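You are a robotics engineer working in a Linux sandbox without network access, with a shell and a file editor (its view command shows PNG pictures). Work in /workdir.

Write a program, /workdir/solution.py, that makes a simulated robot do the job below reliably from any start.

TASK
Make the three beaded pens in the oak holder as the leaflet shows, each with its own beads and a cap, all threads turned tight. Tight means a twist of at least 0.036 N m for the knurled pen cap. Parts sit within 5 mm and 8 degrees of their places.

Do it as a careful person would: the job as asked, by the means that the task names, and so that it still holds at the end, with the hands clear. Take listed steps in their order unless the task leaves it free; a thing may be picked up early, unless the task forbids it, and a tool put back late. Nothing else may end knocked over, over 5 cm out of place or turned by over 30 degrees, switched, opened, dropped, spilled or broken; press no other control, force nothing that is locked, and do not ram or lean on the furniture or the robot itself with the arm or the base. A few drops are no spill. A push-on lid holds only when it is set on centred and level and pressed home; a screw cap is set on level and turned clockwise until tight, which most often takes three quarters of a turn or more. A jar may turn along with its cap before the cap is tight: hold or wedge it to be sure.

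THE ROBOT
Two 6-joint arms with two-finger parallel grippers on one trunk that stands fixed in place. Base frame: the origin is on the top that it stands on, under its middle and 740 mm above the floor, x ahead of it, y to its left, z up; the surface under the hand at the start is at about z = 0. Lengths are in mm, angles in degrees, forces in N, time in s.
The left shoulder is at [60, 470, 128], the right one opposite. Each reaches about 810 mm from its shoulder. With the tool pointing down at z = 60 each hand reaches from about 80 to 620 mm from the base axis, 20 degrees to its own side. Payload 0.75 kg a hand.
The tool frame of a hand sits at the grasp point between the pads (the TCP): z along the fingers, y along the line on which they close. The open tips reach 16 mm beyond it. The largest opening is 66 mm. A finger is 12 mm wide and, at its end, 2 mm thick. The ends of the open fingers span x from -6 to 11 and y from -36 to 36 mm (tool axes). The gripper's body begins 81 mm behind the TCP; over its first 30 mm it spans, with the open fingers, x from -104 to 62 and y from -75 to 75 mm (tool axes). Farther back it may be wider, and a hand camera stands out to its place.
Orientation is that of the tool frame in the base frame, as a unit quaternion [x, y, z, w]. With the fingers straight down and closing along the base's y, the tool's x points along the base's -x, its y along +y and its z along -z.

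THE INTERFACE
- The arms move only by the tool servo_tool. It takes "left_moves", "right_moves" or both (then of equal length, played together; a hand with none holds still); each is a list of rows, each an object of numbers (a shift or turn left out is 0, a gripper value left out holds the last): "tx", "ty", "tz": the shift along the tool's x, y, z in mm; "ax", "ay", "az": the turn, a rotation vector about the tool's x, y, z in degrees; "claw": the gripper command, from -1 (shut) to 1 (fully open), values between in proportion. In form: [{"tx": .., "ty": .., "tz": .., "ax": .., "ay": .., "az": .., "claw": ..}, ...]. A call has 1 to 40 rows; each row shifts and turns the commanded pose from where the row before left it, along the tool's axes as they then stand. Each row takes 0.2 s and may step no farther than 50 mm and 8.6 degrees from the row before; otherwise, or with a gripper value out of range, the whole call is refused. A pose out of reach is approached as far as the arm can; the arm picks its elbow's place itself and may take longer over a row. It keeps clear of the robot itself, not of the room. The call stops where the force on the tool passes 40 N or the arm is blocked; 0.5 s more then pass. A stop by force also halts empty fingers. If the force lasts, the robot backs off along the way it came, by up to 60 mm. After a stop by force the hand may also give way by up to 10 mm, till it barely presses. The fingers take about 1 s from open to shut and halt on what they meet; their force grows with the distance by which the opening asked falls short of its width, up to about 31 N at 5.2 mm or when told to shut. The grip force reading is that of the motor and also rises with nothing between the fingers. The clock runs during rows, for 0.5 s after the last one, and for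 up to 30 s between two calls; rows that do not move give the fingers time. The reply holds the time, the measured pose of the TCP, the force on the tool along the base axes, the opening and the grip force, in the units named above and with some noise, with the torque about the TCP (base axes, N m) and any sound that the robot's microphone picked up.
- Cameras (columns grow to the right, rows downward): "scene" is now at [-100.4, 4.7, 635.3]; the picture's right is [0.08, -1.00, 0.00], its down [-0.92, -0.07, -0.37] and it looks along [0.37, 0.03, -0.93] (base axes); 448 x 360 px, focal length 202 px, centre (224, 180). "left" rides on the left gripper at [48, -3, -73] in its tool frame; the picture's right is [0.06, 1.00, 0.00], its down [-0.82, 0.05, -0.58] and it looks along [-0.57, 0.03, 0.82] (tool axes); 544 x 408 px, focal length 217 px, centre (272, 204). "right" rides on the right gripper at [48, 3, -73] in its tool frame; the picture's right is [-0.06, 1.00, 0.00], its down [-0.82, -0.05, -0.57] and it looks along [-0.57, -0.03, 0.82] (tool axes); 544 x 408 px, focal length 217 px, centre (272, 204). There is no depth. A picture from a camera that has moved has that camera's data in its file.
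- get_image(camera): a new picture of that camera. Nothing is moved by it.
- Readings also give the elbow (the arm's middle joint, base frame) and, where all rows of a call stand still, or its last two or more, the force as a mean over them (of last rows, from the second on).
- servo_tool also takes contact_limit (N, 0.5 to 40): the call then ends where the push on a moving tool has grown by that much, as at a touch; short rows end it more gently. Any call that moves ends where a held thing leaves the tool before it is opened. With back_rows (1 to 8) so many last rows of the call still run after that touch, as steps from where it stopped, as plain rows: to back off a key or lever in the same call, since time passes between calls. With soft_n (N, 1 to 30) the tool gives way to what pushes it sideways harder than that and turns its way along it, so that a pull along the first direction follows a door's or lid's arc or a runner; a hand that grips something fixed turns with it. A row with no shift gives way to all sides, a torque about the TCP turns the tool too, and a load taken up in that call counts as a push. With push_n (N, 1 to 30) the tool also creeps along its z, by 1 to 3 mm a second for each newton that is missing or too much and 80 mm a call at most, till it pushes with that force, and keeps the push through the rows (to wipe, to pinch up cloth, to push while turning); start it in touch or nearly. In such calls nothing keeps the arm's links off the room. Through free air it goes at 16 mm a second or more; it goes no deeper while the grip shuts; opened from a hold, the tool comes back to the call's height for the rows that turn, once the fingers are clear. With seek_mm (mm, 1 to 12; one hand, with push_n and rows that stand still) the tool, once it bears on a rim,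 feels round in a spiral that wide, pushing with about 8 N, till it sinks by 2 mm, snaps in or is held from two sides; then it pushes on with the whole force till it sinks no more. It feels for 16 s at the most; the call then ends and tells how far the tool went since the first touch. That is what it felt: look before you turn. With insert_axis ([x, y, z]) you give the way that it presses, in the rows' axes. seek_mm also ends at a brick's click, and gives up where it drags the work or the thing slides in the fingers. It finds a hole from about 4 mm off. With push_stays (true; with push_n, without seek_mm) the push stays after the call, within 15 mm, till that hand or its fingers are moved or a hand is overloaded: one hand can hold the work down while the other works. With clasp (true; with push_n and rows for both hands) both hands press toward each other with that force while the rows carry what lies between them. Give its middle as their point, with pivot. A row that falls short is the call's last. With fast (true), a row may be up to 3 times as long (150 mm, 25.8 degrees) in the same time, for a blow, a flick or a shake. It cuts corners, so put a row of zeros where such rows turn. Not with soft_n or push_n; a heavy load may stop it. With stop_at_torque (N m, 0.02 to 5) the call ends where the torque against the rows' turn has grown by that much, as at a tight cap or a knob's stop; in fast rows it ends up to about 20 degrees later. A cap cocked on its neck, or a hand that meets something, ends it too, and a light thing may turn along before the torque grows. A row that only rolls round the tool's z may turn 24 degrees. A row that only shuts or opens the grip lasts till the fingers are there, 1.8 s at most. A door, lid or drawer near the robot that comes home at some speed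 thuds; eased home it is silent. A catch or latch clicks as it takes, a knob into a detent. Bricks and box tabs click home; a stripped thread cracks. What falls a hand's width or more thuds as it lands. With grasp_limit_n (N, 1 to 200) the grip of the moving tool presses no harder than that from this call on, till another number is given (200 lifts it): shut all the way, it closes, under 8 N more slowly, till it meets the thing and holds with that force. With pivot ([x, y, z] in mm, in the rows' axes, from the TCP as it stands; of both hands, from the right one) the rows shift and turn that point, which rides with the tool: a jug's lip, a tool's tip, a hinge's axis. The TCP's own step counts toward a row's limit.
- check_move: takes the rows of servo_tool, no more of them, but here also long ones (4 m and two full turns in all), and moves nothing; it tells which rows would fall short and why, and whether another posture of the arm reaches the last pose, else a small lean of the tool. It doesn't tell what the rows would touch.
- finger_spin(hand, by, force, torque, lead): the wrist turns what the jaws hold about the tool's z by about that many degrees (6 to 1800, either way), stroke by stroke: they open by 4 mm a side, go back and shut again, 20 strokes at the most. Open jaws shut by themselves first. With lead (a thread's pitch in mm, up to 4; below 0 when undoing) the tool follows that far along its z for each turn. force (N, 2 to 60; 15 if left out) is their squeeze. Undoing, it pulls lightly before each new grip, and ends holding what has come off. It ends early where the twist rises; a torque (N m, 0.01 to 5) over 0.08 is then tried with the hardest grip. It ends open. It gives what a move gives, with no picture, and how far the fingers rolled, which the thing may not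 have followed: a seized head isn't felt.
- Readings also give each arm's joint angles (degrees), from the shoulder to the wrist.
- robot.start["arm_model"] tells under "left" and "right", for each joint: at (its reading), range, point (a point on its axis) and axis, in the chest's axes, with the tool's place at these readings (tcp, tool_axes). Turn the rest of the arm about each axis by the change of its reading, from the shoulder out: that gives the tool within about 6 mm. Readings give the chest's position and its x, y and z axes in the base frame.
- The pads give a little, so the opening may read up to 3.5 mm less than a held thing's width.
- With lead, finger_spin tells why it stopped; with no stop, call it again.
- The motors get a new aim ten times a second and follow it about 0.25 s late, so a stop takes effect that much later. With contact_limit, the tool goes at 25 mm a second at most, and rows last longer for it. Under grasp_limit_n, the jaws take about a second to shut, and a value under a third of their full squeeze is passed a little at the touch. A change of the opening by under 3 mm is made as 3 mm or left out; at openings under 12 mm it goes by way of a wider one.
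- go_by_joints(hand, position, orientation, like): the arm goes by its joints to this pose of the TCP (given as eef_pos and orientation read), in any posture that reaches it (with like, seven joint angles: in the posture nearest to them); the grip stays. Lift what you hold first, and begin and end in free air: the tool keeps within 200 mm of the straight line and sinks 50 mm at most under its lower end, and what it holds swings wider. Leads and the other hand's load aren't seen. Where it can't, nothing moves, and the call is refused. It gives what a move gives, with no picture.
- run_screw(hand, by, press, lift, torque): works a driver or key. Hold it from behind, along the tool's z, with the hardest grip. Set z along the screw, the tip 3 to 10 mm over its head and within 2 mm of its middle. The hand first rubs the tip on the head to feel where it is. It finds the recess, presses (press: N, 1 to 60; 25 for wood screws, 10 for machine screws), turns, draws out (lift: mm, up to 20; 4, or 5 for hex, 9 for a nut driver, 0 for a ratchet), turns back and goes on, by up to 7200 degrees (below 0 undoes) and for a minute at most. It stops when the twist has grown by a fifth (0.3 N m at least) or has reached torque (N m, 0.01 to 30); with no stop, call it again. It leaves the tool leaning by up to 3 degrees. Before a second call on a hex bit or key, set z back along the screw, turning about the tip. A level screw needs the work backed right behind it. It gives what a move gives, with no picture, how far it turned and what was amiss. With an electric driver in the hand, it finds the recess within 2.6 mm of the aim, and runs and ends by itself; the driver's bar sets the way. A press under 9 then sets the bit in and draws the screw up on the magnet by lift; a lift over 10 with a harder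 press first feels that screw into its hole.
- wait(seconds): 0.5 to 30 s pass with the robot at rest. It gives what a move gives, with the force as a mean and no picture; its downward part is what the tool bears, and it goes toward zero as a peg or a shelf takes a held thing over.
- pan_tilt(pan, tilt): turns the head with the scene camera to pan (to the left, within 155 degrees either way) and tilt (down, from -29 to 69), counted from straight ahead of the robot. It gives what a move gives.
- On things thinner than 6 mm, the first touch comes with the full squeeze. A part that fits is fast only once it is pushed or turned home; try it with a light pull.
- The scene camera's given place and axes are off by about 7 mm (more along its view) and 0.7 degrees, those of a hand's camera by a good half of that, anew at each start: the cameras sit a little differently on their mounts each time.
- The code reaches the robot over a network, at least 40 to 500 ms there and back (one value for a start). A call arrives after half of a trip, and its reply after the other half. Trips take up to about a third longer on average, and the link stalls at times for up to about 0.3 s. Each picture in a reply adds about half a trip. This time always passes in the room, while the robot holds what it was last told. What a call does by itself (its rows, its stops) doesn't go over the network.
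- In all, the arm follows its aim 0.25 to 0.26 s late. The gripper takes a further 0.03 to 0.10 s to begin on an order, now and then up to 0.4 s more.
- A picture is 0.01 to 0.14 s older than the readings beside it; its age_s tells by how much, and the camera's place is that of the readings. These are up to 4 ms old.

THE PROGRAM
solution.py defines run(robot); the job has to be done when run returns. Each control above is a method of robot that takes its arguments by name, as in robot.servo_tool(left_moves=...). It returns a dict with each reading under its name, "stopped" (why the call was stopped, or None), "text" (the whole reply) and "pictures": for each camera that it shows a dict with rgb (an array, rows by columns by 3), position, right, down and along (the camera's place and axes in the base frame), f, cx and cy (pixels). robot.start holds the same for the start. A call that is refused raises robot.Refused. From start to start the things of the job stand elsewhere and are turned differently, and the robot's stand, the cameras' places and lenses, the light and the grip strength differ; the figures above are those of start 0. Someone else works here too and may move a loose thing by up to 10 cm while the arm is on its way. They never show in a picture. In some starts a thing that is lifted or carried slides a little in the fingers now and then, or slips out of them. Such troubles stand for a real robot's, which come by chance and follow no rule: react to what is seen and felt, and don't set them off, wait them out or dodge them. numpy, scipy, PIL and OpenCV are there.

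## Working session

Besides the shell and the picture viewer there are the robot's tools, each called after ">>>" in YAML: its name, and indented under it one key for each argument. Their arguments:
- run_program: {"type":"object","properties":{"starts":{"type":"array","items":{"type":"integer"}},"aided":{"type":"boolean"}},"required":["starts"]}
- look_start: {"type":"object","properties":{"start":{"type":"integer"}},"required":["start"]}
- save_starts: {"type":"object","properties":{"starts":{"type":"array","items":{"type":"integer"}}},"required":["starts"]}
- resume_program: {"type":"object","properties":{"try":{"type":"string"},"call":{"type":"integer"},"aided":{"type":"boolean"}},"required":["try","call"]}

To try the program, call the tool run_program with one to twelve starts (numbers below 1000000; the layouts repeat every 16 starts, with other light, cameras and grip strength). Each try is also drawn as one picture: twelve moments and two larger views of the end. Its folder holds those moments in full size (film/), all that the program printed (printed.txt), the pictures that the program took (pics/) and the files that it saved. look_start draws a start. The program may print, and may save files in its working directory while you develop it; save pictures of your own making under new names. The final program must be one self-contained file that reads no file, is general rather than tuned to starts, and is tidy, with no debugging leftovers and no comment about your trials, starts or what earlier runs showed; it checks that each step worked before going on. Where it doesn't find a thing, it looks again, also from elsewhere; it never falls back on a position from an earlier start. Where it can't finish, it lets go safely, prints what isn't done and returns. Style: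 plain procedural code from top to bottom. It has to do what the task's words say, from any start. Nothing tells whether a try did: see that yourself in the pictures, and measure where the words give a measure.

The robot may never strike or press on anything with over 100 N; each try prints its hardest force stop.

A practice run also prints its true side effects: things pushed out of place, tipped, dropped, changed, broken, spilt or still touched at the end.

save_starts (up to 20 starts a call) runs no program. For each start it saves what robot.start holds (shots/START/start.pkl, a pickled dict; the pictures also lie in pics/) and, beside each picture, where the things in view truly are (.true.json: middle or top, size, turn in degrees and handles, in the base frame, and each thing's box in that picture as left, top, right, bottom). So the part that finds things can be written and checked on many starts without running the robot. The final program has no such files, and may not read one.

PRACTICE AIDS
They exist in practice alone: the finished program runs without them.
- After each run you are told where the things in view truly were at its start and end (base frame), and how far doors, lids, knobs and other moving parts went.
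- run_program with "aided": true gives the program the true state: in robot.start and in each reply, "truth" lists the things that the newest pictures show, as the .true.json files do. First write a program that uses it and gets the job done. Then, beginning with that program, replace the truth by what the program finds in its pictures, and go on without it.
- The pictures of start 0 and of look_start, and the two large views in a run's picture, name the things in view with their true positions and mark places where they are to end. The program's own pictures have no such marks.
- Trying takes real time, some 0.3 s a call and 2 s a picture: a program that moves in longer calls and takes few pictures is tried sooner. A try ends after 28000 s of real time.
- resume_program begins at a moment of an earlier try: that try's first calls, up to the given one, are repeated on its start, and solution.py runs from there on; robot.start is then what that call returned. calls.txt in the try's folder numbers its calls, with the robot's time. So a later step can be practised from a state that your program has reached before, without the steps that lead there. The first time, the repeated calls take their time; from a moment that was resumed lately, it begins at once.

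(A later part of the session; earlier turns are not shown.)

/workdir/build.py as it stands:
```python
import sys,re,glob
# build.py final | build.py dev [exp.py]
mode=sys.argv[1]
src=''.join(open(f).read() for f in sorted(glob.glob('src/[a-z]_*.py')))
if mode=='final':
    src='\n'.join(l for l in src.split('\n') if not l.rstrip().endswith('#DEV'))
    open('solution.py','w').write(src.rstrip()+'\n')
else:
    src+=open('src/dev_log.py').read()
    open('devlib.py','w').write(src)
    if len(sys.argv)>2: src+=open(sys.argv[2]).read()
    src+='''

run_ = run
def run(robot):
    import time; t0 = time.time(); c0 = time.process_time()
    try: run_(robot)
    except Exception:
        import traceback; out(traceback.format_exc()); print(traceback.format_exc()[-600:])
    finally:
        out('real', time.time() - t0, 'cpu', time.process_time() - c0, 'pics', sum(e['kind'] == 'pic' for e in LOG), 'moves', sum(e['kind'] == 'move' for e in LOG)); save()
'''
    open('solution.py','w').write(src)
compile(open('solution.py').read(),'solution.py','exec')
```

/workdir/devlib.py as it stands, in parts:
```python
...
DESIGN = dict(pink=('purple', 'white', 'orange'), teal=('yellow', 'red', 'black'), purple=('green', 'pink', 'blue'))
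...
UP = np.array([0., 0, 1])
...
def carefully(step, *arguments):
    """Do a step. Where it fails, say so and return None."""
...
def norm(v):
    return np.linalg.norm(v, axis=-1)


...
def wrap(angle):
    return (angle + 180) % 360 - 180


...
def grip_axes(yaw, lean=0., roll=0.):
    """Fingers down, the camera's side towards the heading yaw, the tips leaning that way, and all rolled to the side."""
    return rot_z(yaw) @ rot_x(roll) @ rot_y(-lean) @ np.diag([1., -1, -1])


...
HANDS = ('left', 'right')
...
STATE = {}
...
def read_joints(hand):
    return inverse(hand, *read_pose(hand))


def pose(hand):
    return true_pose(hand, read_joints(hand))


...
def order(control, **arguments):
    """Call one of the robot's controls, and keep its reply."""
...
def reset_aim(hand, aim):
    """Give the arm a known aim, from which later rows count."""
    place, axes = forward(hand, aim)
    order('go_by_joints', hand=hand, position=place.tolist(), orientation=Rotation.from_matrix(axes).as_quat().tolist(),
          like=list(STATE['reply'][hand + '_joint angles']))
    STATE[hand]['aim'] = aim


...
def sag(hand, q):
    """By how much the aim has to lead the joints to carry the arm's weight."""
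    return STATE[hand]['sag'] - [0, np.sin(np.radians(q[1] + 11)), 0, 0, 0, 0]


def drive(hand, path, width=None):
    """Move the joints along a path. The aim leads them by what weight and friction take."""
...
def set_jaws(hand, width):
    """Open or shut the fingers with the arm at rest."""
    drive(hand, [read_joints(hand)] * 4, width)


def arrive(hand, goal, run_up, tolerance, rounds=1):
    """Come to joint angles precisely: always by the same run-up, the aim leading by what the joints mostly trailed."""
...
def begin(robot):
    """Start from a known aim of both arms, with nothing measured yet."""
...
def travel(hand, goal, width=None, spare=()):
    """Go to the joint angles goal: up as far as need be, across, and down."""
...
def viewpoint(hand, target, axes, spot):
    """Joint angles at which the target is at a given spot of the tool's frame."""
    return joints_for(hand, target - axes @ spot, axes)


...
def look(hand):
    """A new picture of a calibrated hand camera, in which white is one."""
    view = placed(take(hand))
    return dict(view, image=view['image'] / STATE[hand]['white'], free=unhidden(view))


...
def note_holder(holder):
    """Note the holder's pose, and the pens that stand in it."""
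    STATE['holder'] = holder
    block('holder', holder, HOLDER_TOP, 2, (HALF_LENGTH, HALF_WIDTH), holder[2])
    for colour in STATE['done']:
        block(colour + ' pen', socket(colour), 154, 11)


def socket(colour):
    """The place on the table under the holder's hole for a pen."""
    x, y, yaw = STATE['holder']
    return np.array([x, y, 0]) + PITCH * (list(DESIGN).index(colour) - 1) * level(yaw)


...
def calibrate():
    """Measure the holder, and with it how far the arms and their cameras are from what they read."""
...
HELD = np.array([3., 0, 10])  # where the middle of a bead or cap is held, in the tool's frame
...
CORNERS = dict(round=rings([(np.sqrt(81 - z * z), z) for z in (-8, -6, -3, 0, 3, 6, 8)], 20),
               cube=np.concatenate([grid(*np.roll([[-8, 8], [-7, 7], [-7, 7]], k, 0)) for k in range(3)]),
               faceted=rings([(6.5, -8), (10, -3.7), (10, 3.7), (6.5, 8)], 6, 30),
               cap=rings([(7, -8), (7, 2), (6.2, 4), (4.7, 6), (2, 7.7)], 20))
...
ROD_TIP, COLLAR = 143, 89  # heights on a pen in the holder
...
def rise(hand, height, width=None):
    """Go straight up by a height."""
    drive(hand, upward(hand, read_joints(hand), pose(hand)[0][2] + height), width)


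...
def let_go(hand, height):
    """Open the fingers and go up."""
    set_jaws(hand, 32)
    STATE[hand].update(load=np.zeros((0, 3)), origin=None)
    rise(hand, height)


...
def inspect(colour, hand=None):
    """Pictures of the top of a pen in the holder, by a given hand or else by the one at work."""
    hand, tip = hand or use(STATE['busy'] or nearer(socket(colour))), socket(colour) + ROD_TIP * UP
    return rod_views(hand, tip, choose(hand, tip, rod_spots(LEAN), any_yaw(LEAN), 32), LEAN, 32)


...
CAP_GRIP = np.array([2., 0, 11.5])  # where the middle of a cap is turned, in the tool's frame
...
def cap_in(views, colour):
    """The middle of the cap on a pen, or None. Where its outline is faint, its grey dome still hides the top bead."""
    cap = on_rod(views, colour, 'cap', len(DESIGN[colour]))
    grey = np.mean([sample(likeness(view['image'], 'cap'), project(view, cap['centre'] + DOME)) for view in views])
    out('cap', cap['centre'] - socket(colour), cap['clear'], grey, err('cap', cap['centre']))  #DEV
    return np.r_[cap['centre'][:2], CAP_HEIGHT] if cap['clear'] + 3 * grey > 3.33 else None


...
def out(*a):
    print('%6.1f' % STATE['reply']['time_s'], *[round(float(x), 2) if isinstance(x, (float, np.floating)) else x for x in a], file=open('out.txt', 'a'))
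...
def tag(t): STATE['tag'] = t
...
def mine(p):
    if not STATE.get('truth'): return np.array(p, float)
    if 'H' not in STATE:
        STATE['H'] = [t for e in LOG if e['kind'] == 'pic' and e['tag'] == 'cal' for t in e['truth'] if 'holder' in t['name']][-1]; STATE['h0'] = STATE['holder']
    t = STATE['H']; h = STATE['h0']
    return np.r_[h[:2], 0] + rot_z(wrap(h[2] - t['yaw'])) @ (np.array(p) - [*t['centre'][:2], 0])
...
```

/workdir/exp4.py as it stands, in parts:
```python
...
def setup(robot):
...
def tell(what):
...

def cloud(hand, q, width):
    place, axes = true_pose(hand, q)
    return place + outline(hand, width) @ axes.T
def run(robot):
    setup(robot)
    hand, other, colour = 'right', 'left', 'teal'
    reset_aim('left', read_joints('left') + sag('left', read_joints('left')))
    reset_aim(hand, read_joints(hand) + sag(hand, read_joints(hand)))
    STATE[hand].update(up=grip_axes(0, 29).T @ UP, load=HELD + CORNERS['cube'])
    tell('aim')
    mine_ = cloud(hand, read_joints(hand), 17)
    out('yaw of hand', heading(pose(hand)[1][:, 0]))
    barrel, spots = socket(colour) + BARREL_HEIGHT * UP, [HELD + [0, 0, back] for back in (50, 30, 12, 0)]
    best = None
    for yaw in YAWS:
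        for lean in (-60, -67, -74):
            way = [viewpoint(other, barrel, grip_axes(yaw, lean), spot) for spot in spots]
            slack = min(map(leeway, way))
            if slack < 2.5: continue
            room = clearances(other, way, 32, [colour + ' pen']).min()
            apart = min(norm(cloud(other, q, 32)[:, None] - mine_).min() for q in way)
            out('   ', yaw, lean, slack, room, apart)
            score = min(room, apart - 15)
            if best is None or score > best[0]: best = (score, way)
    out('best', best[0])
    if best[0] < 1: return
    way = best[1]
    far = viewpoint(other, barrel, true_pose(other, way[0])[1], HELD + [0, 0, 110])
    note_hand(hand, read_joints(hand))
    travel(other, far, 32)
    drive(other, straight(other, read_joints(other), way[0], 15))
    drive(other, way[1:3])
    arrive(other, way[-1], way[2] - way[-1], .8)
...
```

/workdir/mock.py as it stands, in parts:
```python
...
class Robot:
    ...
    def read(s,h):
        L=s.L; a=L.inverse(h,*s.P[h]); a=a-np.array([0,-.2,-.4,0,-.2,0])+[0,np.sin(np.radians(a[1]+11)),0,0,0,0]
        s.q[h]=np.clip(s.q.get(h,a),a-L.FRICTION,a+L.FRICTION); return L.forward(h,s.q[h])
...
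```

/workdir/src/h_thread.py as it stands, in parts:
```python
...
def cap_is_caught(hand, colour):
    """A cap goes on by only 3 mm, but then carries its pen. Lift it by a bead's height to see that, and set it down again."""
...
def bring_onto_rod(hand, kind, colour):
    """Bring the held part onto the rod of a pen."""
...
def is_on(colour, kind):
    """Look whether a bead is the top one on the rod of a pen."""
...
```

```bash
cd /workdir && cat runs/056_start101/out.txt | cut -c1-220
```

```text
 803.5 left [ 0.76  0.44 -1.49]
 803.5 right [ 0.41  0.81 -2.57]
 805.7 aim bead [335.07 -10.67 151.69] F [-3.3 -8.8 -2. ] 16.8 [('oak ', 332.0, -10.0, 23.0, -41.0, 0), ('blac', 335.0, -11.0, 149.0, -76.0, 29)]
 805.7 yaw of hand 0.49
 805.7     30 -60 7.3 -17.11 29.65
 805.7     30 -67 4.08 -40.75 45.74
 805.7     40 -60 26.26 1.08 26.58
 805.7     40 -67 23.25 -21.61 42.36
 805.7     40 -74 19.9 -41.84 53.11
 805.7     50 -60 32.76 14.06 23.01
 805.7     50 -67 30.56 4.37 38.89
 805.7     50 -74 27.99 -15.15 52.94
 805.7     60 -60 36.45 14.06 19.37
 805.7     60 -67 36.26 14.41 35.72
 805.7     60 -74 33.75 11.95 52.07
 805.7     70 -60 34.0 8.57 17.49
 805.7     70 -67 34.25 10.17 32.93
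 805.7     70 -74 34.92 10.98 47.34
 805.7     80 -60 29.05 4.1 9.96
 805.7     80 -67 32.58 3.44 25.81
 805.7     80 -74 29.91 4.01 40.22
 805.7     90 -60 19.22 -3.18 8.81
 805.7     90 -67 25.29 -2.65 17.18
 805.7     90 -74 22.05 -2.5 31.96
 805.7     100 -60 9.86 -9.94 4.59
 805.7     100 -67 17.95 -9.6 10.94
 805.7     100 -74 12.03 -10.1 22.37
 805.7     110 -67 5.91 -9.85 6.18
 805.7     130 -60 2.71 -4.93 3.08
 805.7     130 -67 6.6 -4.79 4.72
 805.7     140 -60 10.8 -8.6 1.69
 805.7     140 -67 18.64 -0.11 3.36
 805.7     140 -74 11.96 -0.12 7.53
 805.7     150 -60 20.24 -6.02 4.46
 805.7     150 -67 26.14 -6.03 4.26
 805.7     150 -74 21.73 -5.97 5.81
 805.7     160 -60 30.1 -7.41 2.97
 805.7     160 -67 34.68 -7.66 2.09
 805.7     160 -74 29.39 -7.53 2.88
 805.7     170 -60 40.13 -9.0 3.8
 805.7     170 -67 40.69 -8.85 1.74
 805.7     170 -74 35.49 -8.8 2.39
 805.7     180 -60 37.76 -8.86 1.87
 805.7     180 -67 35.7 -8.35 1.97
 805.7     180 -74 33.18 -9.05 4.59
 805.7     190 -60 32.13 -2.57 3.53
 805.7     190 -67 29.91 -1.79 1.56
 805.7     190 -74 27.33 -1.49 2.08
 805.7     200 -60 25.21 4.47 3.15
 805.7     200 -67 22.15 4.11 1.55
 805.7     200 -74 18.76 4.94 2.19
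 805.7     210 -60 2.56 9.32 4.87
 805.7 best 14.41
 820.0 arrive 2 [-0.17 -0.75 -0.29]
 821.5 opening 10.0
 822.5    up 0 [-0.1  0.  -0.1] [-1.5, -3.6, 1.9] 16.8 [335.1   -4.31  73.07] [('teal', [333.0, -10.0, 74.0], 1), ('blac', [333.0, -10.0, 147.0], 29)]
 824.1    up 6 [-1.4  -0.82  1.33] [-0.8, -4.3, -4.8] 16.8 [334.68  -4.63  74.09] [('teal', [332.0, -11.0, 75.0], 0), ('blac', [332.0, -11.0, 149.0], 31)]
 825.6    up 12 [-2.22 -2.22  4.5 ] [-2.8, -7.9, -9.9] 16.8 [334.48  -5.43  75.29] [('teal', [332.0, -11.0, 78.0], 1), ('blac', [331.0, -13.0, 152.0], 32)]
 827.1    up 18 [-2.38 -2.06 10.87] [-4.0, -11.4, -10.6] 16.8 [333.98  -6.03  78.26] [('teal', [332.0, -11.0, 84.0], 1), ('blac', [331.0, -12.0, 157.0], 32)]
 828.6    up 24 [-1.99 -1.43 17.28] [-4.4, -8.8, -2.6] 16.0 [333.4   -6.51  78.45] [('teal', [332.0, -10.0, 84.0], 0), ('blac', [332.0, -10.0, 158.0], 31)]
 830.2    text: stopped in row 1 (right hand): the held thing left the tool; the commanded pose is now the measured one
 831.0 Traceback (most recent call last):
  File "solution.py", line 1936, in run
    try: run_(robot)
         ~~~~^^^^^^^
  File "solution.py", line 1926, in run
    drive(hand, [joints_for(hand, place + up * UP, axes)] * 2)
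    ~~~~~^^^^^^^^^^^^^^^^^^^^^^^^^^^^^^^^^^^^^^^^^^^^^^^^^^^^^
  File "solution.py", line 216, in drive
    follow(hand, aims, width)
    ~~~~~~^^^^^^^^^^^^^^^^^^^
  File "solution.py", line 201, in follow
    raise Trouble('the %s arm was stopped: %s' % (hand, reply['stopped'] or 'out of reach'))
<run_path>.Trouble: the right arm was stopped: stopped in row 1 (right hand): the held thing left the tool; the commanded pose is now the measured one

 831.0 real 56.72 cpu 0.7 pics 13 moves 12
```

```bash
cd /workdir && python - <<'E'
s=open('exp4.py').read()
s=s[:s.index('def cloud')]+'''
def run(robot):
    setup(robot)
    hand, other, colour = 'right', 'left', 'teal'
    reset_aim('left', read_joints('left') + sag('left', read_joints('left')))
    reset_aim(hand, read_joints(hand) + sag(hand, read_joints(hand)))
    STATE[hand].update(up=grip_axes(0, 29).T @ UP, load=HELD + CORNERS['cube'])
    tell('aim')
    for k in range(3):
        caught = cap_is_caught(hand, colour)
        out('caught', caught)
        if not caught: break
        tell('seat')
        for limit in (6, 3, 1.5, 1, 200):
            order('servo_tool', right_moves=[dict(claw=-1)] * 6, grasp_limit_n=limit)
            tell('limit %s' % limit)
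    if not caught:
        rise(hand, ROD_TIP + 32 - pose(hand)[0][2])
        bring_onto_rod(hand, 'black', 'teal')
        let_go(hand, 28)
        out('on', is_on('teal', 'black'))
'''
open('exp4.py','w').write(s)
E
python build.py dev exp4.py
```

```text
(no output)
```

>>> resume_program:
  try: "049_start101"
  call: 476
  aided: true

```text
start 101: the program ran to its end; ended at 886 s after 53 calls; force stops 0; side effects: bp bead2 is still touched; picture: runs/057_start101/film.png
truly, at the start (base frame, mm): oak pen holder middle [333.0, -11.0, 23.0], turned -41.0 degrees; pink pen blank middle [423.0, 175.0, 82.0], turned -91.0 degrees; purple round bead middle [397.0, -200.0, 16.0], turned -137.0 degrees; white cube bead middle [303.0, -215.0, 16.0], turned -114.0 degrees; orange faceted bead middle [240.0, -365.0, 16.0], turned 80.0 degrees; teal pen blank middle [425.0, 295.0, 82.0], turned -91.0 degrees; yellow cube bead middle [483.0, -247.0, 8.0], turned 152.0 degrees; red faceted bead middle [201.0, -434.0, 8.0], turned 83.0 degrees; black round bead middle [380.0, -295.0, 16.0], turned -123.0 degrees; purple pen blank middle [424.0, 235.0, 82.0], turned -91.0 degrees; green faceted bead middle [122.0, -348.0, 8.0], turned -100.0 degrees; pink round bead middle [261.0, -132.0, 8.0], turned -12.0 degrees; blue cube bead middle [469.0, -306.0, 16.0], turned 167.0 degrees; knurled pen cap middle [269.0, 157.0, 16.0], turned -144.0 degrees; knurled pen cap middle [244.0, 265.0, 16.0], turned -156.0 degrees; brown round bead middle [345.0, -252.0, 16.0], turned -90.0 degrees
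truly, at the end (base frame, mm): oak pen holder middle [332.0, -10.0, 23.0], turned -41.0 degrees; pink pen blank middle [287.0, 29.0, 74.0], turned 62.0 degrees; purple round bead middle [287.0, 29.0, 98.0], turned 174.0 degrees; white cube bead middle [287.0, 29.0, 114.0], turned 119.0 degrees; orange faceted bead middle [287.0, 29.0, 130.0], turned -80.0 degrees; teal pen blank middle [333.0, -11.0, 74.0], turned -63.0 degrees; yellow cube bead middle [334.0, -11.0, 98.0], turned 143.0 degrees; red faceted bead middle [334.0, -11.0, 114.0], turned -64.0 degrees; black round bead middle [333.0, -11.0, 148.0], turned -79.0 degrees; purple pen blank middle [377.0, -50.0, 74.0], turned 135.0 degrees; green faceted bead middle [377.0, -50.0, 98.0], turned 120.0 degrees; pink round bead middle [377.0, -50.0, 114.0], turned -19.0 degrees; blue cube bead middle [468.0, -306.0, 16.0], turned 167.0 degrees; knurled pen cap middle [207.0, 269.0, 8.0], turned -32.0 degrees; knurled pen cap middle [243.0, 265.0, 16.0], turned -155.0 degrees; yellow tie-dyed t-shirt middle [306.0, 521.0, 34.0], its own corners (two of the hem, then the upper outer ends) [[385.0, 529.0, 2.0], [314.0, 518.0, 1.0], [257.0, 619.0, 1.0], [360.0, 445.0, 1.0]], the middle of its top edge [218.0, 545.0, 8.0], 20% lying open
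```

```bash
cd /workdir && cat runs/057_start101/out.txt | sed -e "s/('oak [^)]*), //" | cut -c1-220
```

```text
 803.5 left [ 0.76  0.44 -1.49]
 803.5 right [ 0.41  0.81 -2.57]
 805.6 aim bead [335.16 -10.65 151.68] F [-2.8 -7.7 -1.2] 16.8 [('blac', 335.0, -11.0, 149.0, -75.0, 29)]
 820.2 pull test 0.0 1.0 from [110.64 135.07 170.28] -40.6 [('teal pen blank', [333.0, -10.0, 91.0], -61.0, 1)]
 821.7 caught True
 821.7 seat bead [335.65  -9.93 152.6 ] F [2.3 9.2 7.1] 16.8 [('teal', 333.0, -10.0, 74.0, -63.0, 2), ('red ', 335.0, -9.0, 114.0, -53.0, 2), ('blac', 335.0, -10.0, 149.0, -78.0, 30)]
 823.8 limit 6 bead [335.15  -9.98 150.51] F [3.2 7.1 3.4] 17.6 [('teal', 333.0, -10.0, 74.0, -61.0, 1), ('red ', 334.0, -9.0, 114.0, -54.0, 1), ('blac', 334.0, -10.0, 149.0, -77.0, 30)]
 825.9 limit 3 bead [334.36 -10.95 149.95] F [-2.3 -5.1  0. ] 17.6 [('teal', 332.0, -11.0, 74.0, -63.0, 1), ('red ', 333.0, -10.0, 114.0, -57.0, 1), ('blac', 333.0, -11.0, 149.0, -78.0, 30)]
 828.0 limit 1.5 bead [334.26 -10.94 149.75] F [-1.6 -5.   0.1] 17.6 [('teal', 332.0, -10.0, 74.0, -63.0, 1), ('red ', 333.0, -10.0, 114.0, -58.0, 1), ('blac', 333.0, -11.0, 149.0, -78.0, 30)]
 830.0 limit 1 bead [334.42  -9.5  149.32] F [2.3 6.  3. ] 17.8 [('teal', 332.0, -10.0, 74.0, -63.0, 1), ('red ', 333.0, -9.0, 114.0, -58.0, 1), ('blac', 333.0, -10.0, 148.0, -78.0, 30)]
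 832.1 limit 200 bead [334.04 -10.63 149.29] F [-0.5 -4.2  0.1] 16.8 [('teal', 333.0, -10.0, 74.0, -63.0, 1), ('red ', 333.0, -10.0, 114.0, -59.0, 1), ('blac', 333.0, -11.0, 148.0, -79.0, 31)]
 846.7 pull test 0.0 1.0 from [111.29 135.37 171.49] -40.6 [('teal pen blank', [332.0, -10.0, 91.0], -62.0, 1)]
 848.2 caught True
 848.2 seat bead [333.93 -10.43 149.67] F [1.5 2.  5.7] 16.8 [('teal', 333.0, -10.0, 74.0, -62.0, 1), ('red ', 333.0, -10.0, 114.0, -60.0, 1), ('blac', 333.0, -10.0, 148.0, -77.0, 30)]
 850.3 limit 6 bead [335.01  -9.71 149.07] F [0.6 1.7 4.4] 17.6 [('teal', 333.0, -10.0, 74.0, -62.0, 1), ('red ', 334.0, -10.0, 114.0, -60.0, 1), ('blac', 334.0, -10.0, 148.0, -77.0, 30)]
 852.4 limit 3 bead [334.72  -9.96 148.65] F [-1.9 -0.6  2.5] 17.6 [('teal', 333.0, -10.0, 74.0, -63.0, 1), ('red ', 334.0, -10.0, 114.0, -61.0, 1), ('blac', 334.0, -10.0, 148.0, -78.0, 30)]
 854.5 limit 1.5 bead [334.73 -10.36 148.45] F [-0.6 -0.9  3.4] 17.6 [('teal', 333.0, -10.0, 74.0, -63.0, 1), ('red ', 334.0, -10.0, 114.0, -62.0, 1), ('blac', 333.0, -10.0, 148.0, -78.0, 30)]
 856.5 limit 1 bead [334.22 -10.51 147.88] F [ 0.  -0.5  2. ] 17.6 [('teal', 333.0, -10.0, 74.0, -63.0, 1), ('red ', 333.0, -10.0, 114.0, -63.0, 1), ('blac', 333.0, -10.0, 148.0, -79.0, 30)]
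 858.7 limit 200 bead [334.43 -10.67 147.62] F [-1.2 -3.2  2. ] 16.8 [('teal', 333.0, -10.0, 74.0, -63.0, 1), ('red ', 334.0, -10.0, 114.0, -63.0, 1), ('blac', 333.0, -11.0, 148.0, -79.0, 30)]
 873.4 pull test 0.0 1.0 from [111.52 134.17 172.47] -40.6 [('teal pen blank', [332.0, -10.0, 91.0], -63.0, 1)]
 875.0 caught True
 875.0 seat bead [334.19  -9.94 147.63] F [1.8 3.5 4.5] 16.8 [('teal', 333.0, -10.0, 74.0, -63.0, 1), ('red ', 334.0, -10.0, 114.0, -63.0, 1), ('blac', 333.0, -10.0, 148.0, -78.0, 29)]
 877.1 limit 6 bead [334.92 -10.4  147.57] F [-0.8 -2.6  2.1] 17.6 [('teal', 333.0, -10.0, 74.0, -63.0, 1), ('red ', 334.0, -10.0, 114.0, -63.0, 1), ('blac', 334.0, -11.0, 148.0, -78.0, 29)]
 879.1 limit 3 bead [334.34 -11.3  147.13] F [-1.5 -6.3  0.7] 17.6 [('teal', 333.0, -11.0, 74.0, -63.0, 1), ('red ', 334.0, -11.0, 114.0, -64.0, 1), ('blac', 333.0, -12.0, 148.0, -79.0, 29)]
 881.3 limit 1.5 bead [334.34 -11.2  146.93] F [-1.7 -5.9  0.6] 17.6 [('teal', 333.0, -11.0, 74.0, -63.0, 1), ('red ', 334.0, -11.0, 114.0, -64.0, 1), ('blac', 333.0, -11.0, 148.0, -79.0, 29)]
 883.4 limit 1 bead [334.52 -10.24 146.74] F [0.7 1.4 5. ] 17.6 [('teal', 333.0, -10.0, 74.0, -63.0, 1), ('red ', 334.0, -10.0, 114.0, -64.0, 1), ('blac', 333.0, -11.0, 148.0, -79.0, 30)]
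 885.5 limit 200 bead [334.54 -11.27 146.67] F [-1.1 -5.2  1.2] 16.8 [('teal', 333.0, -11.0, 74.0, -63.0, 1), ('red ', 334.0, -11.0, 114.0, -64.0, 1), ('blac', 333.0, -11.0, 148.0, -79.0, 30)]
 885.5 real 131.41 cpu 0.97 pics 24 moves 12
```

```bash
cd /workdir && diff -r src tmp/src_049 && grep -n "def turn_cap" -A32 src/i_caps.py; tail -2 runs/049_start114/calls.txt runs/049_start125/calls.txt
```

```text
72:def turn_cap(hand, stroke, other, colour):
73-    """Turn a cap stroke by stroke till it is tight. From then on the pen slips round in the other hand."""
74-    tag('find cap')  #DEV
75-    cap, angle = cap_in(inspect(colour, hand), colour), 10 * (len(stroke) - 1)
76-    if cap is None:
77-        raise Trouble('the cap of the %s pen is not there' % colour)
78-    way = [viewpoint(hand, cap, axes, CAP_GRIP) for axes in stroke]
79-    above = viewpoint(hand, cap + 14 * UP, stroke[0], CAP_GRIP)
80-    travel(hand, viewpoint(hand, cap + 25 * UP, stroke[0], CAP_GRIP), 32)
81-    for _ in range(0, THREAD + 700, angle):
82-        if is_tight(colour):
83-            return
84-        arrive(hand, way[0], above - way[0], 1.2)
85-        set_jaws(hand, 0)
86-        check_grip(hand, 'cap')
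87-        check_grip(other, 'pen')
88-        turned = _  #DEV
89-        if turned > 900: tag('stroke %s %d' % (colour, turned)); look(other)  #DEV
90-        place, axes = pose(hand)
91-        press = 3.5 * UP * (len(STATE['strokes'][colour]) < 2)  # till its thread bites, a cap lifts off at a touch
92-        drive(hand, [viewpoint(hand, cap - press, later, (cap - place) @ axes * [1, 0, 1]) for later in stroke])
93-        STATE['strokes'][colour].append((angle, STATE['reply'][hand + '_torque'][2]))
94-        out('stroke', turned + angle, 'spot', (cap - place) @ axes, (cap - pose(hand)[0]) @ pose(hand)[1], opening(hand), opening(other), [t[1:] for t in tshow(colour + ' pen') + tshow('cap') + tshow('holder') if norm(mine(t[1])[:2] - cap[:2]) < 9 or 'holder' in t[0]] * (turned > 900), STATE['reply'][hand + '_torque'][2])  #DEV
95-        set_jaws(hand, 32)
96-        drive(hand, way[-2::-1])
97-
98-
99-def tighten(colour):
100-    """Hold a pen's barrel with one hand, and turn its cap tight with the other."""
101-    find_holder(use(STATE['busy'] or nearer(socket(colour))))
102-    stroke, hand, other, way = plan_hands(colour)
103-    out('plan', hand, 'lean', heading([-stroke[0][2, 2], stroke[0][2, 0]]), 'yaw', heading(stroke[0][:, 0]), len(stroke), other, way[-1])  #DEV
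104-    travel(use(other), way[0], 32)tail: option used in invalid context -- 2
```

```bash
cd /workdir && cat > exp5.py <<'E'

def yaws(colour, hands):
    found = {}
    for hand in hands:
        look(hand)
        for t in STATE['truth']:
            if norm(mine(t['centre'])[:2] - socket(colour)[:2]) < 12 and ('cap' in t['name'] or 'pen blank' in t['name']):
                found['cap' if 'cap' in t['name'] else 'pen'] = (t['yaw'], t['centre'][2])
    return found
def turn_cap(hand, stroke, other, colour):
    cap = cap_in(inspect(colour, hand), colour)
    way = [viewpoint(hand, cap, axes, CAP_GRIP) for axes in stroke]
    above = viewpoint(hand, cap + 14 * UP, stroke[0], CAP_GRIP)
    travel(hand, viewpoint(hand, cap + 25 * UP, stroke[0], CAP_GRIP), 32)
    for k in range(2):
        before = yaws(colour, (hand, other))
        arrive(hand, way[0], above - way[0], 1.2)
        set_jaws(hand, 0)
        place, axes = pose(hand)
        drive(hand, [viewpoint(hand, cap, later, (cap - place) @ axes * [1, 0, 1]) for later in stroke])
        torque = STATE['reply'][hand + '_torque'][2]
        set_jaws(hand, 32)
        drive(hand, way[-2::-1])
        after = yaws(colour, (hand, other))
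        print(colour, 'stroke', 10 * (len(stroke) - 1), 'torque', torque, {n: (int(wrap(after[n][0] - before[n][0])), before[n][1], after[n][1]) for n in after if n in before})
def run(robot):
    begin(robot)
    tag('cal'); calibrate(); mine([0, 0, 0])
    del STATE['blocks']['the unknown']
    STATE['done'] = {c: list(DESIGN[c]) for c in DESIGN}
    note_holder(STATE['holder'])
    for colour in ('purple', 'teal', 'pink'):
        carefully(tighten, colour)
    for hand in HANDS: carefully(park, hand)
E
python build.py dev exp5.py; tail -n1 runs/049_start114/calls.txt; tail -n1 runs/049_start125/calls.txt
```

```text
1292 2563.5 s servo_tool
1251 2774.0 s servo_tool
```

>>> resume_program:
  try: "049_start114"
  call: 1292
  aided: true

```text
start 114: the program ran to its end; ended at 2935 s after 178 calls; force stops 0; side effects: none; picture: runs/058_start114/film.png
truly, at the start (base frame, mm): oak pen holder middle [271.0, -31.0, 23.0], turned 177.0 degrees; pink pen blank middle [417.0, 193.0, 82.0], turned -88.0 degrees; purple round bead middle [343.0, -153.0, 8.0], turned 42.0 degrees; white cube bead middle [454.0, -275.0, 16.0], turned -60.0 degrees; orange faceted bead middle [253.0, -262.0, 16.0], turned 1.0 degrees; teal pen blank middle [413.0, 313.0, 82.0], turned -88.0 degrees; yellow cube bead middle [206.0, -182.0, 8.0], turned 177.0 degrees; red faceted bead middle [159.0, -359.0, 8.0], turned 107.0 degrees; black round bead middle [449.0, -180.0, 16.0], turned -155.0 degrees; purple pen blank middle [415.0, 253.0, 82.0], turned -88.0 degrees; green faceted bead middle [219.0, -235.0, 16.0], turned -164.0 degrees; pink round bead middle [321.0, -328.0, 16.0], turned -54.0 degrees; blue cube bead middle [392.0, -224.0, 16.0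], turned -49.0 degrees; knurled pen cap middle [254.0, 242.0, 16.0], turned 16.0 degrees; knurled pen cap middle [258.0, 178.0, 16.0], turned -34.0 degrees; brown round bead middle [345.0, -252.0, 16.0], turned -90.0 degrees
truly, at the end (base frame, mm): oak pen holder middle [273.0, -34.0, 23.0], turned 179.0 degrees; pink pen blank middle [334.0, -34.0, 74.0], turned 159.0 degrees; purple round bead middle [334.0, -34.0, 98.0], turned 65.0 degrees; white cube bead middle [334.0, -34.0, 114.0], turned 103.0 degrees; orange faceted bead middle [335.0, -33.0, 130.0], turned 147.0 degrees; teal pen blank middle [272.0, -34.0, 74.0], turned -19.0 degrees; knurled pen cap middle [212.0, -35.0, 146.0], turned -162.0 degrees; knurled pen cap middle [335.0, -33.0, 146.0], turned 78.0 degrees; yellow tie-dyed t-shirt middle [306.0, 521.0, 34.0], its own corners (two of the hem, then the upper outer ends) [[386.0, 529.0, 2.0], [314.0, 518.0, 1.0], [257.0, 619.0, 1.0], [361.0, 445.0, 1.0]], the middle of its top edge [218.0, 545.0, 8.0], 20% lying open; brown round bead middle [276.0, -312.0, 16.0], turned -89.0 degrees; brown round bead middle [416.0, -310.0, 16.0], turned -89.0 degrees; bead board middle [345.0, -284.0, 7.0], turned -89.0 degrees; brown round bead middle [345.0, -256.0, 16.0], turned -89.0 degrees; pen blank board middle [355.0, 251.0, 23.0], turned -88.0 degrees
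purple stroke 100 torque 0.22 {'pen': (-82, 74.0, 75.0), 'cap': (-86, 146.0, 147.0)}
purple stroke 100 torque 0.26 {'pen': (-89, 75.0, 75.0), 'cap': (-91, 147.0, 147.0)}
teal stroke 100 torque 0.21 {'pen': (-76, 75.0, 75.0), 'cap': (-78, 147.0, 147.0)}
teal stroke 100 torque 0.2 {'pen': (-86, 75.0, 76.0), 'cap': (-89, 147.0, 148.0)}
pink stroke 100 torque 0.2 {'pen': (-91, 74.0, 75.0), 'cap': (-94, 146.0, 147.0)}
pink stroke 100 torque 0.24 {'pen': (-88, 75.0, 75.0), 'cap': (-91, 147.0, 147.0)}
```

>>> resume_program:
  try: "049_start125"
  call: 1251
  aided: true

```text
start 125: the program ran to its end; ended at 3178 s after 179 calls; force stops 0; side effects: none; picture: runs/059_start125/film.png
truly, at the start (base frame, mm): oak pen holder middle [383.0, 60.0, 23.0], turned -36.0 degrees; pink pen blank middle [405.0, 220.0, 82.0], turned -90.0 degrees; purple round bead middle [448.0, -83.0, 9.0], turned 18.0 degrees; teal pen blank middle [405.0, 340.0, 82.0], turned -90.0 degrees; yellow cube bead middle [338.0, -107.0, 8.0], turned -7.0 degrees; black round bead middle [364.0, -262.0, 16.0], turned -118.0 degrees; purple pen blank middle [405.0, 280.0, 82.0], turned -90.0 degrees; green faceted bead middle [235.0, -360.0, 8.0], turned -153.0 degrees; pink round bead middle [397.0, -375.0, 8.0], turned -81.0 degrees; knurled pen cap middle [220.0, 204.0, 16.0], turned 123.0 degrees; knurled pen cap middle [250.0, 290.0, 16.0], turned -71.0 degrees; brown round bead middle [345.0, -203.0, 16.0], turned -90.0 degrees; bead board middle [345.0, -230.0, 7.0], turned -90.0 degrees; brown round bead middle [275.0, -258.0, 16.0], turned -90.0 degrees; pen blank board middle [345.0, 280.0, 23.0], turned -90.0 degrees; beaded pen leaflet middle [612.0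, 28.0, 133.0], turned -87.0 degrees
truly, at the end (base frame, mm): oak pen holder middle [382.0, 59.0, 23.0], turned -36.0 degrees; pink pen blank middle [335.0, 94.0, 74.0], turned 116.0 degrees; purple round bead middle [335.0, 94.0, 98.0], turned -40.0 degrees; white cube bead middle [335.0, 94.0, 114.0], turned -168.0 degrees; orange faceted bead middle [336.0, 94.0, 130.0], turned -143.0 degrees; teal pen blank middle [382.0, 59.0, 74.0], turned 32.0 degrees; yellow cube bead middle [382.0, 59.0, 98.0], turned -80.0 degrees; red faceted bead middle [382.0, 59.0, 114.0], turned 68.0 degrees; black round bead middle [382.0, 59.0, 130.0], turned 103.0 degrees; purple pen blank middle [431.0, 24.0, 74.0], turned -4.0 degrees; green faceted bead middle [431.0, 25.0, 98.0], turned -36.0 degrees; pink round bead middle [431.0, 26.0, 114.0], turned -60.0 degrees; blue cube bead middle [431.0, 26.0, 130.0], turned -41.0 degrees; knurled pen cap middle [336.0, 94.0, 146.0], turned 158.0 degrees; yellow tie-dyed t-shirt middle [306.0, 571.0, 34.0], its own corners (two of the hem, then the upper outer ends) [[386.0, 579.0, 2.0], [314.0, 568.0, 1.0], [257.0, 669.0, 1.0], [361.0, 495.0, 1.0]], the middle of its top edge [218.0, 595.0, 8.0], 20% lying open; pen blank board middle [344.0, 281.0, 23.0], turned -90.0 degrees
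purple stroke 90 torque 0.28 {'pen': (-83, 75.0, 76.0), 'cap': (-83, 147.0, 148.0)}
purple stroke 90 torque 0.24 {'pen': (-74, 76.0, 77.0), 'cap': (-75, 148.0, 149.0)}
teal stroke 100 torque 0.29 {'pen': (-41, 75.0, 75.0), 'cap': (-45, 146.0, 147.0)}
teal stroke 100 torque 0.3 {'pen': (-47, 75.0, 75.0), 'cap': (-51, 147.0, 147.0)}
pink stroke 100 torque 0.29 {'pen': (-82, 74.0, 75.0), 'cap': (-86, 146.0, 147.0)}
pink stroke 100 torque 0.31 {'pen': (-87, 75.0, 75.0), 'cap': (-91, 147.0, 147.0)}
```

```bash
cd /workdir && cp tmp/final_049.py solution.py && cmp solution.py tmp/final_049.py && echo same; wc -l solution.py; python -m py_compile solution.py && echo compiles; grep -n -i -E "truth|pickle|DEV\b|open\(|imwrite|\.save\(|np\.load" solution.py | head; sed -n 1,60p solution.py
```

```text
same
1762 solution.py
compiles
"""Make the three beaded pens of the leaflet.

Both hand cameras are first calibrated on the oak holder, and the table is surveyed. Then the leaflet's steps follow: the pens
go into the holder, the beads go on layer by layer, and one hand turns each cap tight while the other holds the pen. Every
step is checked by a look, and done again after a new survey if it has failed. Lengths are in mm, angles in degrees.
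"""

import cv2
import numpy as np
from scipy import ndimage
from scipy.optimize import least_squares
from scipy.spatial.transform import Rotation

# The leaflet's pens from left to right, seen from the holder's red stripe, each with its beads from the bottom up.
DESIGN = dict(pink=('purple', 'white', 'orange'), teal=('yellow', 'red', 'black'), purple=('green', 'pink', 'blue'))


# ---------------------------------------------------------------- geometry

UP = np.array([0., 0, 1])
YAWS = np.arange(0, 360, 10)


class Trouble(Exception):
    """A step did not work."""


class NoWay(Trouble):
    """The hand has no room for a step."""


def carefully(step, *arguments):
    """Do a step. Where it fails, say so and return None."""
    try:
        return step(*arguments)
    except Trouble as trouble:
        print(trouble)


def turn(vector):
    return Rotation.from_rotvec(vector, degrees=True).as_matrix()


def turn_of(matrix):
    return Rotation.from_matrix(matrix).as_rotvec(degrees=True)


def rot_x(angle):
    c, s = np.cos(np.radians(angle)), np.sin(np.radians(angle))
    return np.array([[1, 0, 0], [0, c, -s], [0, s, c]])


def rot_y(angle):
    c, s = np.cos(np.radians(angle)), np.sin(np.radians(angle))
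    return np.array([[c, 0, s], [0, 1, 0], [-s, 0, c]])


def rot_z(angle):
    c, s = np.cos(np.radians(angle)), np.sin(np.radians(angle))
    return np.array([[c, -s, 0], [s, c, 0], [0, 0, 1]])
```

```bash
cd /workdir && ls; ls -dt tries/* runs/* 2>/dev/null | head -30; find . -name "solution*.py" -newer start0 -not -path "./tmp/*" 2>/dev/null | head -20; md5sum solution.py tmp/final_049.py
```

```text
__pycache__
an1.py
an2.py
an3.py
an4.py
an5.py
an6.py
build.py
crop.py
d.py
dev.py
devlib.py
ds.py
e1.py
e2.py
ed.py
exp.py
exp2.py
exp3.py
exp4.py
exp5.py
exp_full.py
exp_head.py
kin.py
lib0.py
lib1.py
mkexp.py
mock.py
mont.py
off.py
out.txt
pics
runs
shots
solution.py
src
start0
t1.py
t10.py
t11.py
t12.py
t13.py
t14.py
t15.py
t16.py
t17.py
t18.py
t19.py
t2.py
t20.py
t21.py
t22.py
t23.py
t24.py
t25.py
t26.py
t27.py
t28.py
t29.py
t3.py
t30.py
t31.py
t32.py
t33.py
t34.py
t35.py
t36.py
t37.py
t38.py
t39.py
t4.py
t40.py
t41.py
t42.py
t43.py
t44.py
t45.py
t46.py
t47.py
t48.py
t49.py
t5.py
t50.py
t6.py
t60.py
t61.py
t62.py
t63.py
t64.py
t65.py
t66.py
t67.py
t68.py
t7.py
t70.py
t71.py
t72.py
t73.py
t74.py
t75.py
t76.py
t77.py
t8.py
t80.py
t81.py
t82.py
t83.py
t84.py
t85.py
t86.py
t87.py
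t88.py
t89.py
t9.py
t90.py
t91.py
tab.py
tmp
v.py
vis0.py
runs/059_start125
runs/058_start114
runs/057_start101
runs/056_start101
runs/055_start101
runs/054_start101
runs/053_start101
runs/052_start101
runs/051_start101
runs/050_start101
runs/049_start125
runs/049_start114
runs/049_start117
runs/049_start97
runs/049_start112
runs/049_start104
runs/049_start99
runs/049_start135
runs/049_start108
runs/049_start123
runs/049_start122
runs/049_start101
runs/048_start87
runs/047_start84
runs/047_start95
runs/047_start93
runs/047_start85
runs/047_start91
runs/047_start88
runs/047_start83
./solution.py
./runs/042_start21/solution.py
./runs/015_start0/solution.py
./runs/004_start14/solution.py
./runs/049_start101/solution.py
./runs/047_start93/solution.py
./runs/036_start41/solution.py
./runs/044_start61/solution.py
./runs/043_start100/solution.py
./runs/037_start34/solution.py
./runs/023_start0/solution.py
./runs/054_start101/solution.py
./runs/037_start33/solution.py
./runs/033_start1/solution.py
./runs/027_start0/solution.py
./runs/035_start26/solution.py
./runs/033_start4/solution.py
./runs/044_start69/solution.py
./runs/005_start14/solution.py
./runs/046_start86/solution.py
8230b100c95b9c637c306ae46836f6a1  solution.py
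8230b100c95b9c637c306ae46836f6a1  tmp/final_049.py
```

```bash
cd /workdir && md5sum solution.py runs/049_*/solution.py; for d in runs/049_*; do echo "== $d"; tail -n 6 $d/printed.txt | cut -c1-200; done
```

```text
8230b100c95b9c637c306ae46836f6a1  solution.py
8230b100c95b9c637c306ae46836f6a1  runs/049_start101/solution.py
8230b100c95b9c637c306ae46836f6a1  runs/049_start104/solution.py
8230b100c95b9c637c306ae46836f6a1  runs/049_start108/solution.py
8230b100c95b9c637c306ae46836f6a1  runs/049_start112/solution.py
8230b100c95b9c637c306ae46836f6a1  runs/049_start114/solution.py
8230b100c95b9c637c306ae46836f6a1  runs/049_start117/solution.py
8230b100c95b9c637c306ae46836f6a1  runs/049_start122/solution.py
8230b100c95b9c637c306ae46836f6a1  runs/049_start123/solution.py
8230b100c95b9c637c306ae46836f6a1  runs/049_start125/solution.py
8230b100c95b9c637c306ae46836f6a1  runs/049_start135/solution.py
8230b100c95b9c637c306ae46836f6a1  runs/049_start97/solution.py
8230b100c95b9c637c306ae46836f6a1  runs/049_start99/solution.py
== runs/049_start101
the left hand gets no view of [112. 388.  12.]
the right arm was stopped: out of reach
the right hand gets no view of [ -40. -428.   12.]
the right hand gets no view of [  98. -564.   12.]
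no black part was found
Stopped: six tries have failed. Not done: black bead onto the teal pen; blue bead onto the purple pen; cap tight on the pink pen; cap tight on the teal pen; cap tight on the purple pen.
== runs/049_start104
All three pens are beaded, and their caps are tight.
== runs/049_start108
no purple part was found
All three pens are beaded, and their caps are tight.
== runs/049_start112
the red part is no longer there
no red part was found
All three pens are beaded, and their caps are tight.
== runs/049_start114
the right arm was stopped: stopped in row 21 (right hand): the held thing left the tool; the commanded pose is now the measured one
the left hand has no proper hold of its part
All three pens are beaded, and their caps are tight.
== runs/049_start117
the right arm was stopped: stopped in row 15 (right hand): the held thing left the tool; the commanded pose is now the measured one
All three pens are beaded, and their caps are tight.
== runs/049_start122
All three pens are beaded, and their caps are tight.
== runs/049_start123
All three pens are beaded, and their caps are tight.
== runs/049_start125
the left hand has no way to [380. 552.  82.]
the left hand has no proper hold of its part
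All three pens are beaded, and their caps are tight.
== runs/049_start135
no green part was found
All three pens are beaded, and their caps are tight.
== runs/049_start97
the pink pen was not found
no purple part was found
All three pens are beaded, and their caps are tight.
== runs/049_start99
the left arm was stopped: out of reach
the left arm was stopped: out of reach
All three pens are beaded, and their caps are tight.
```

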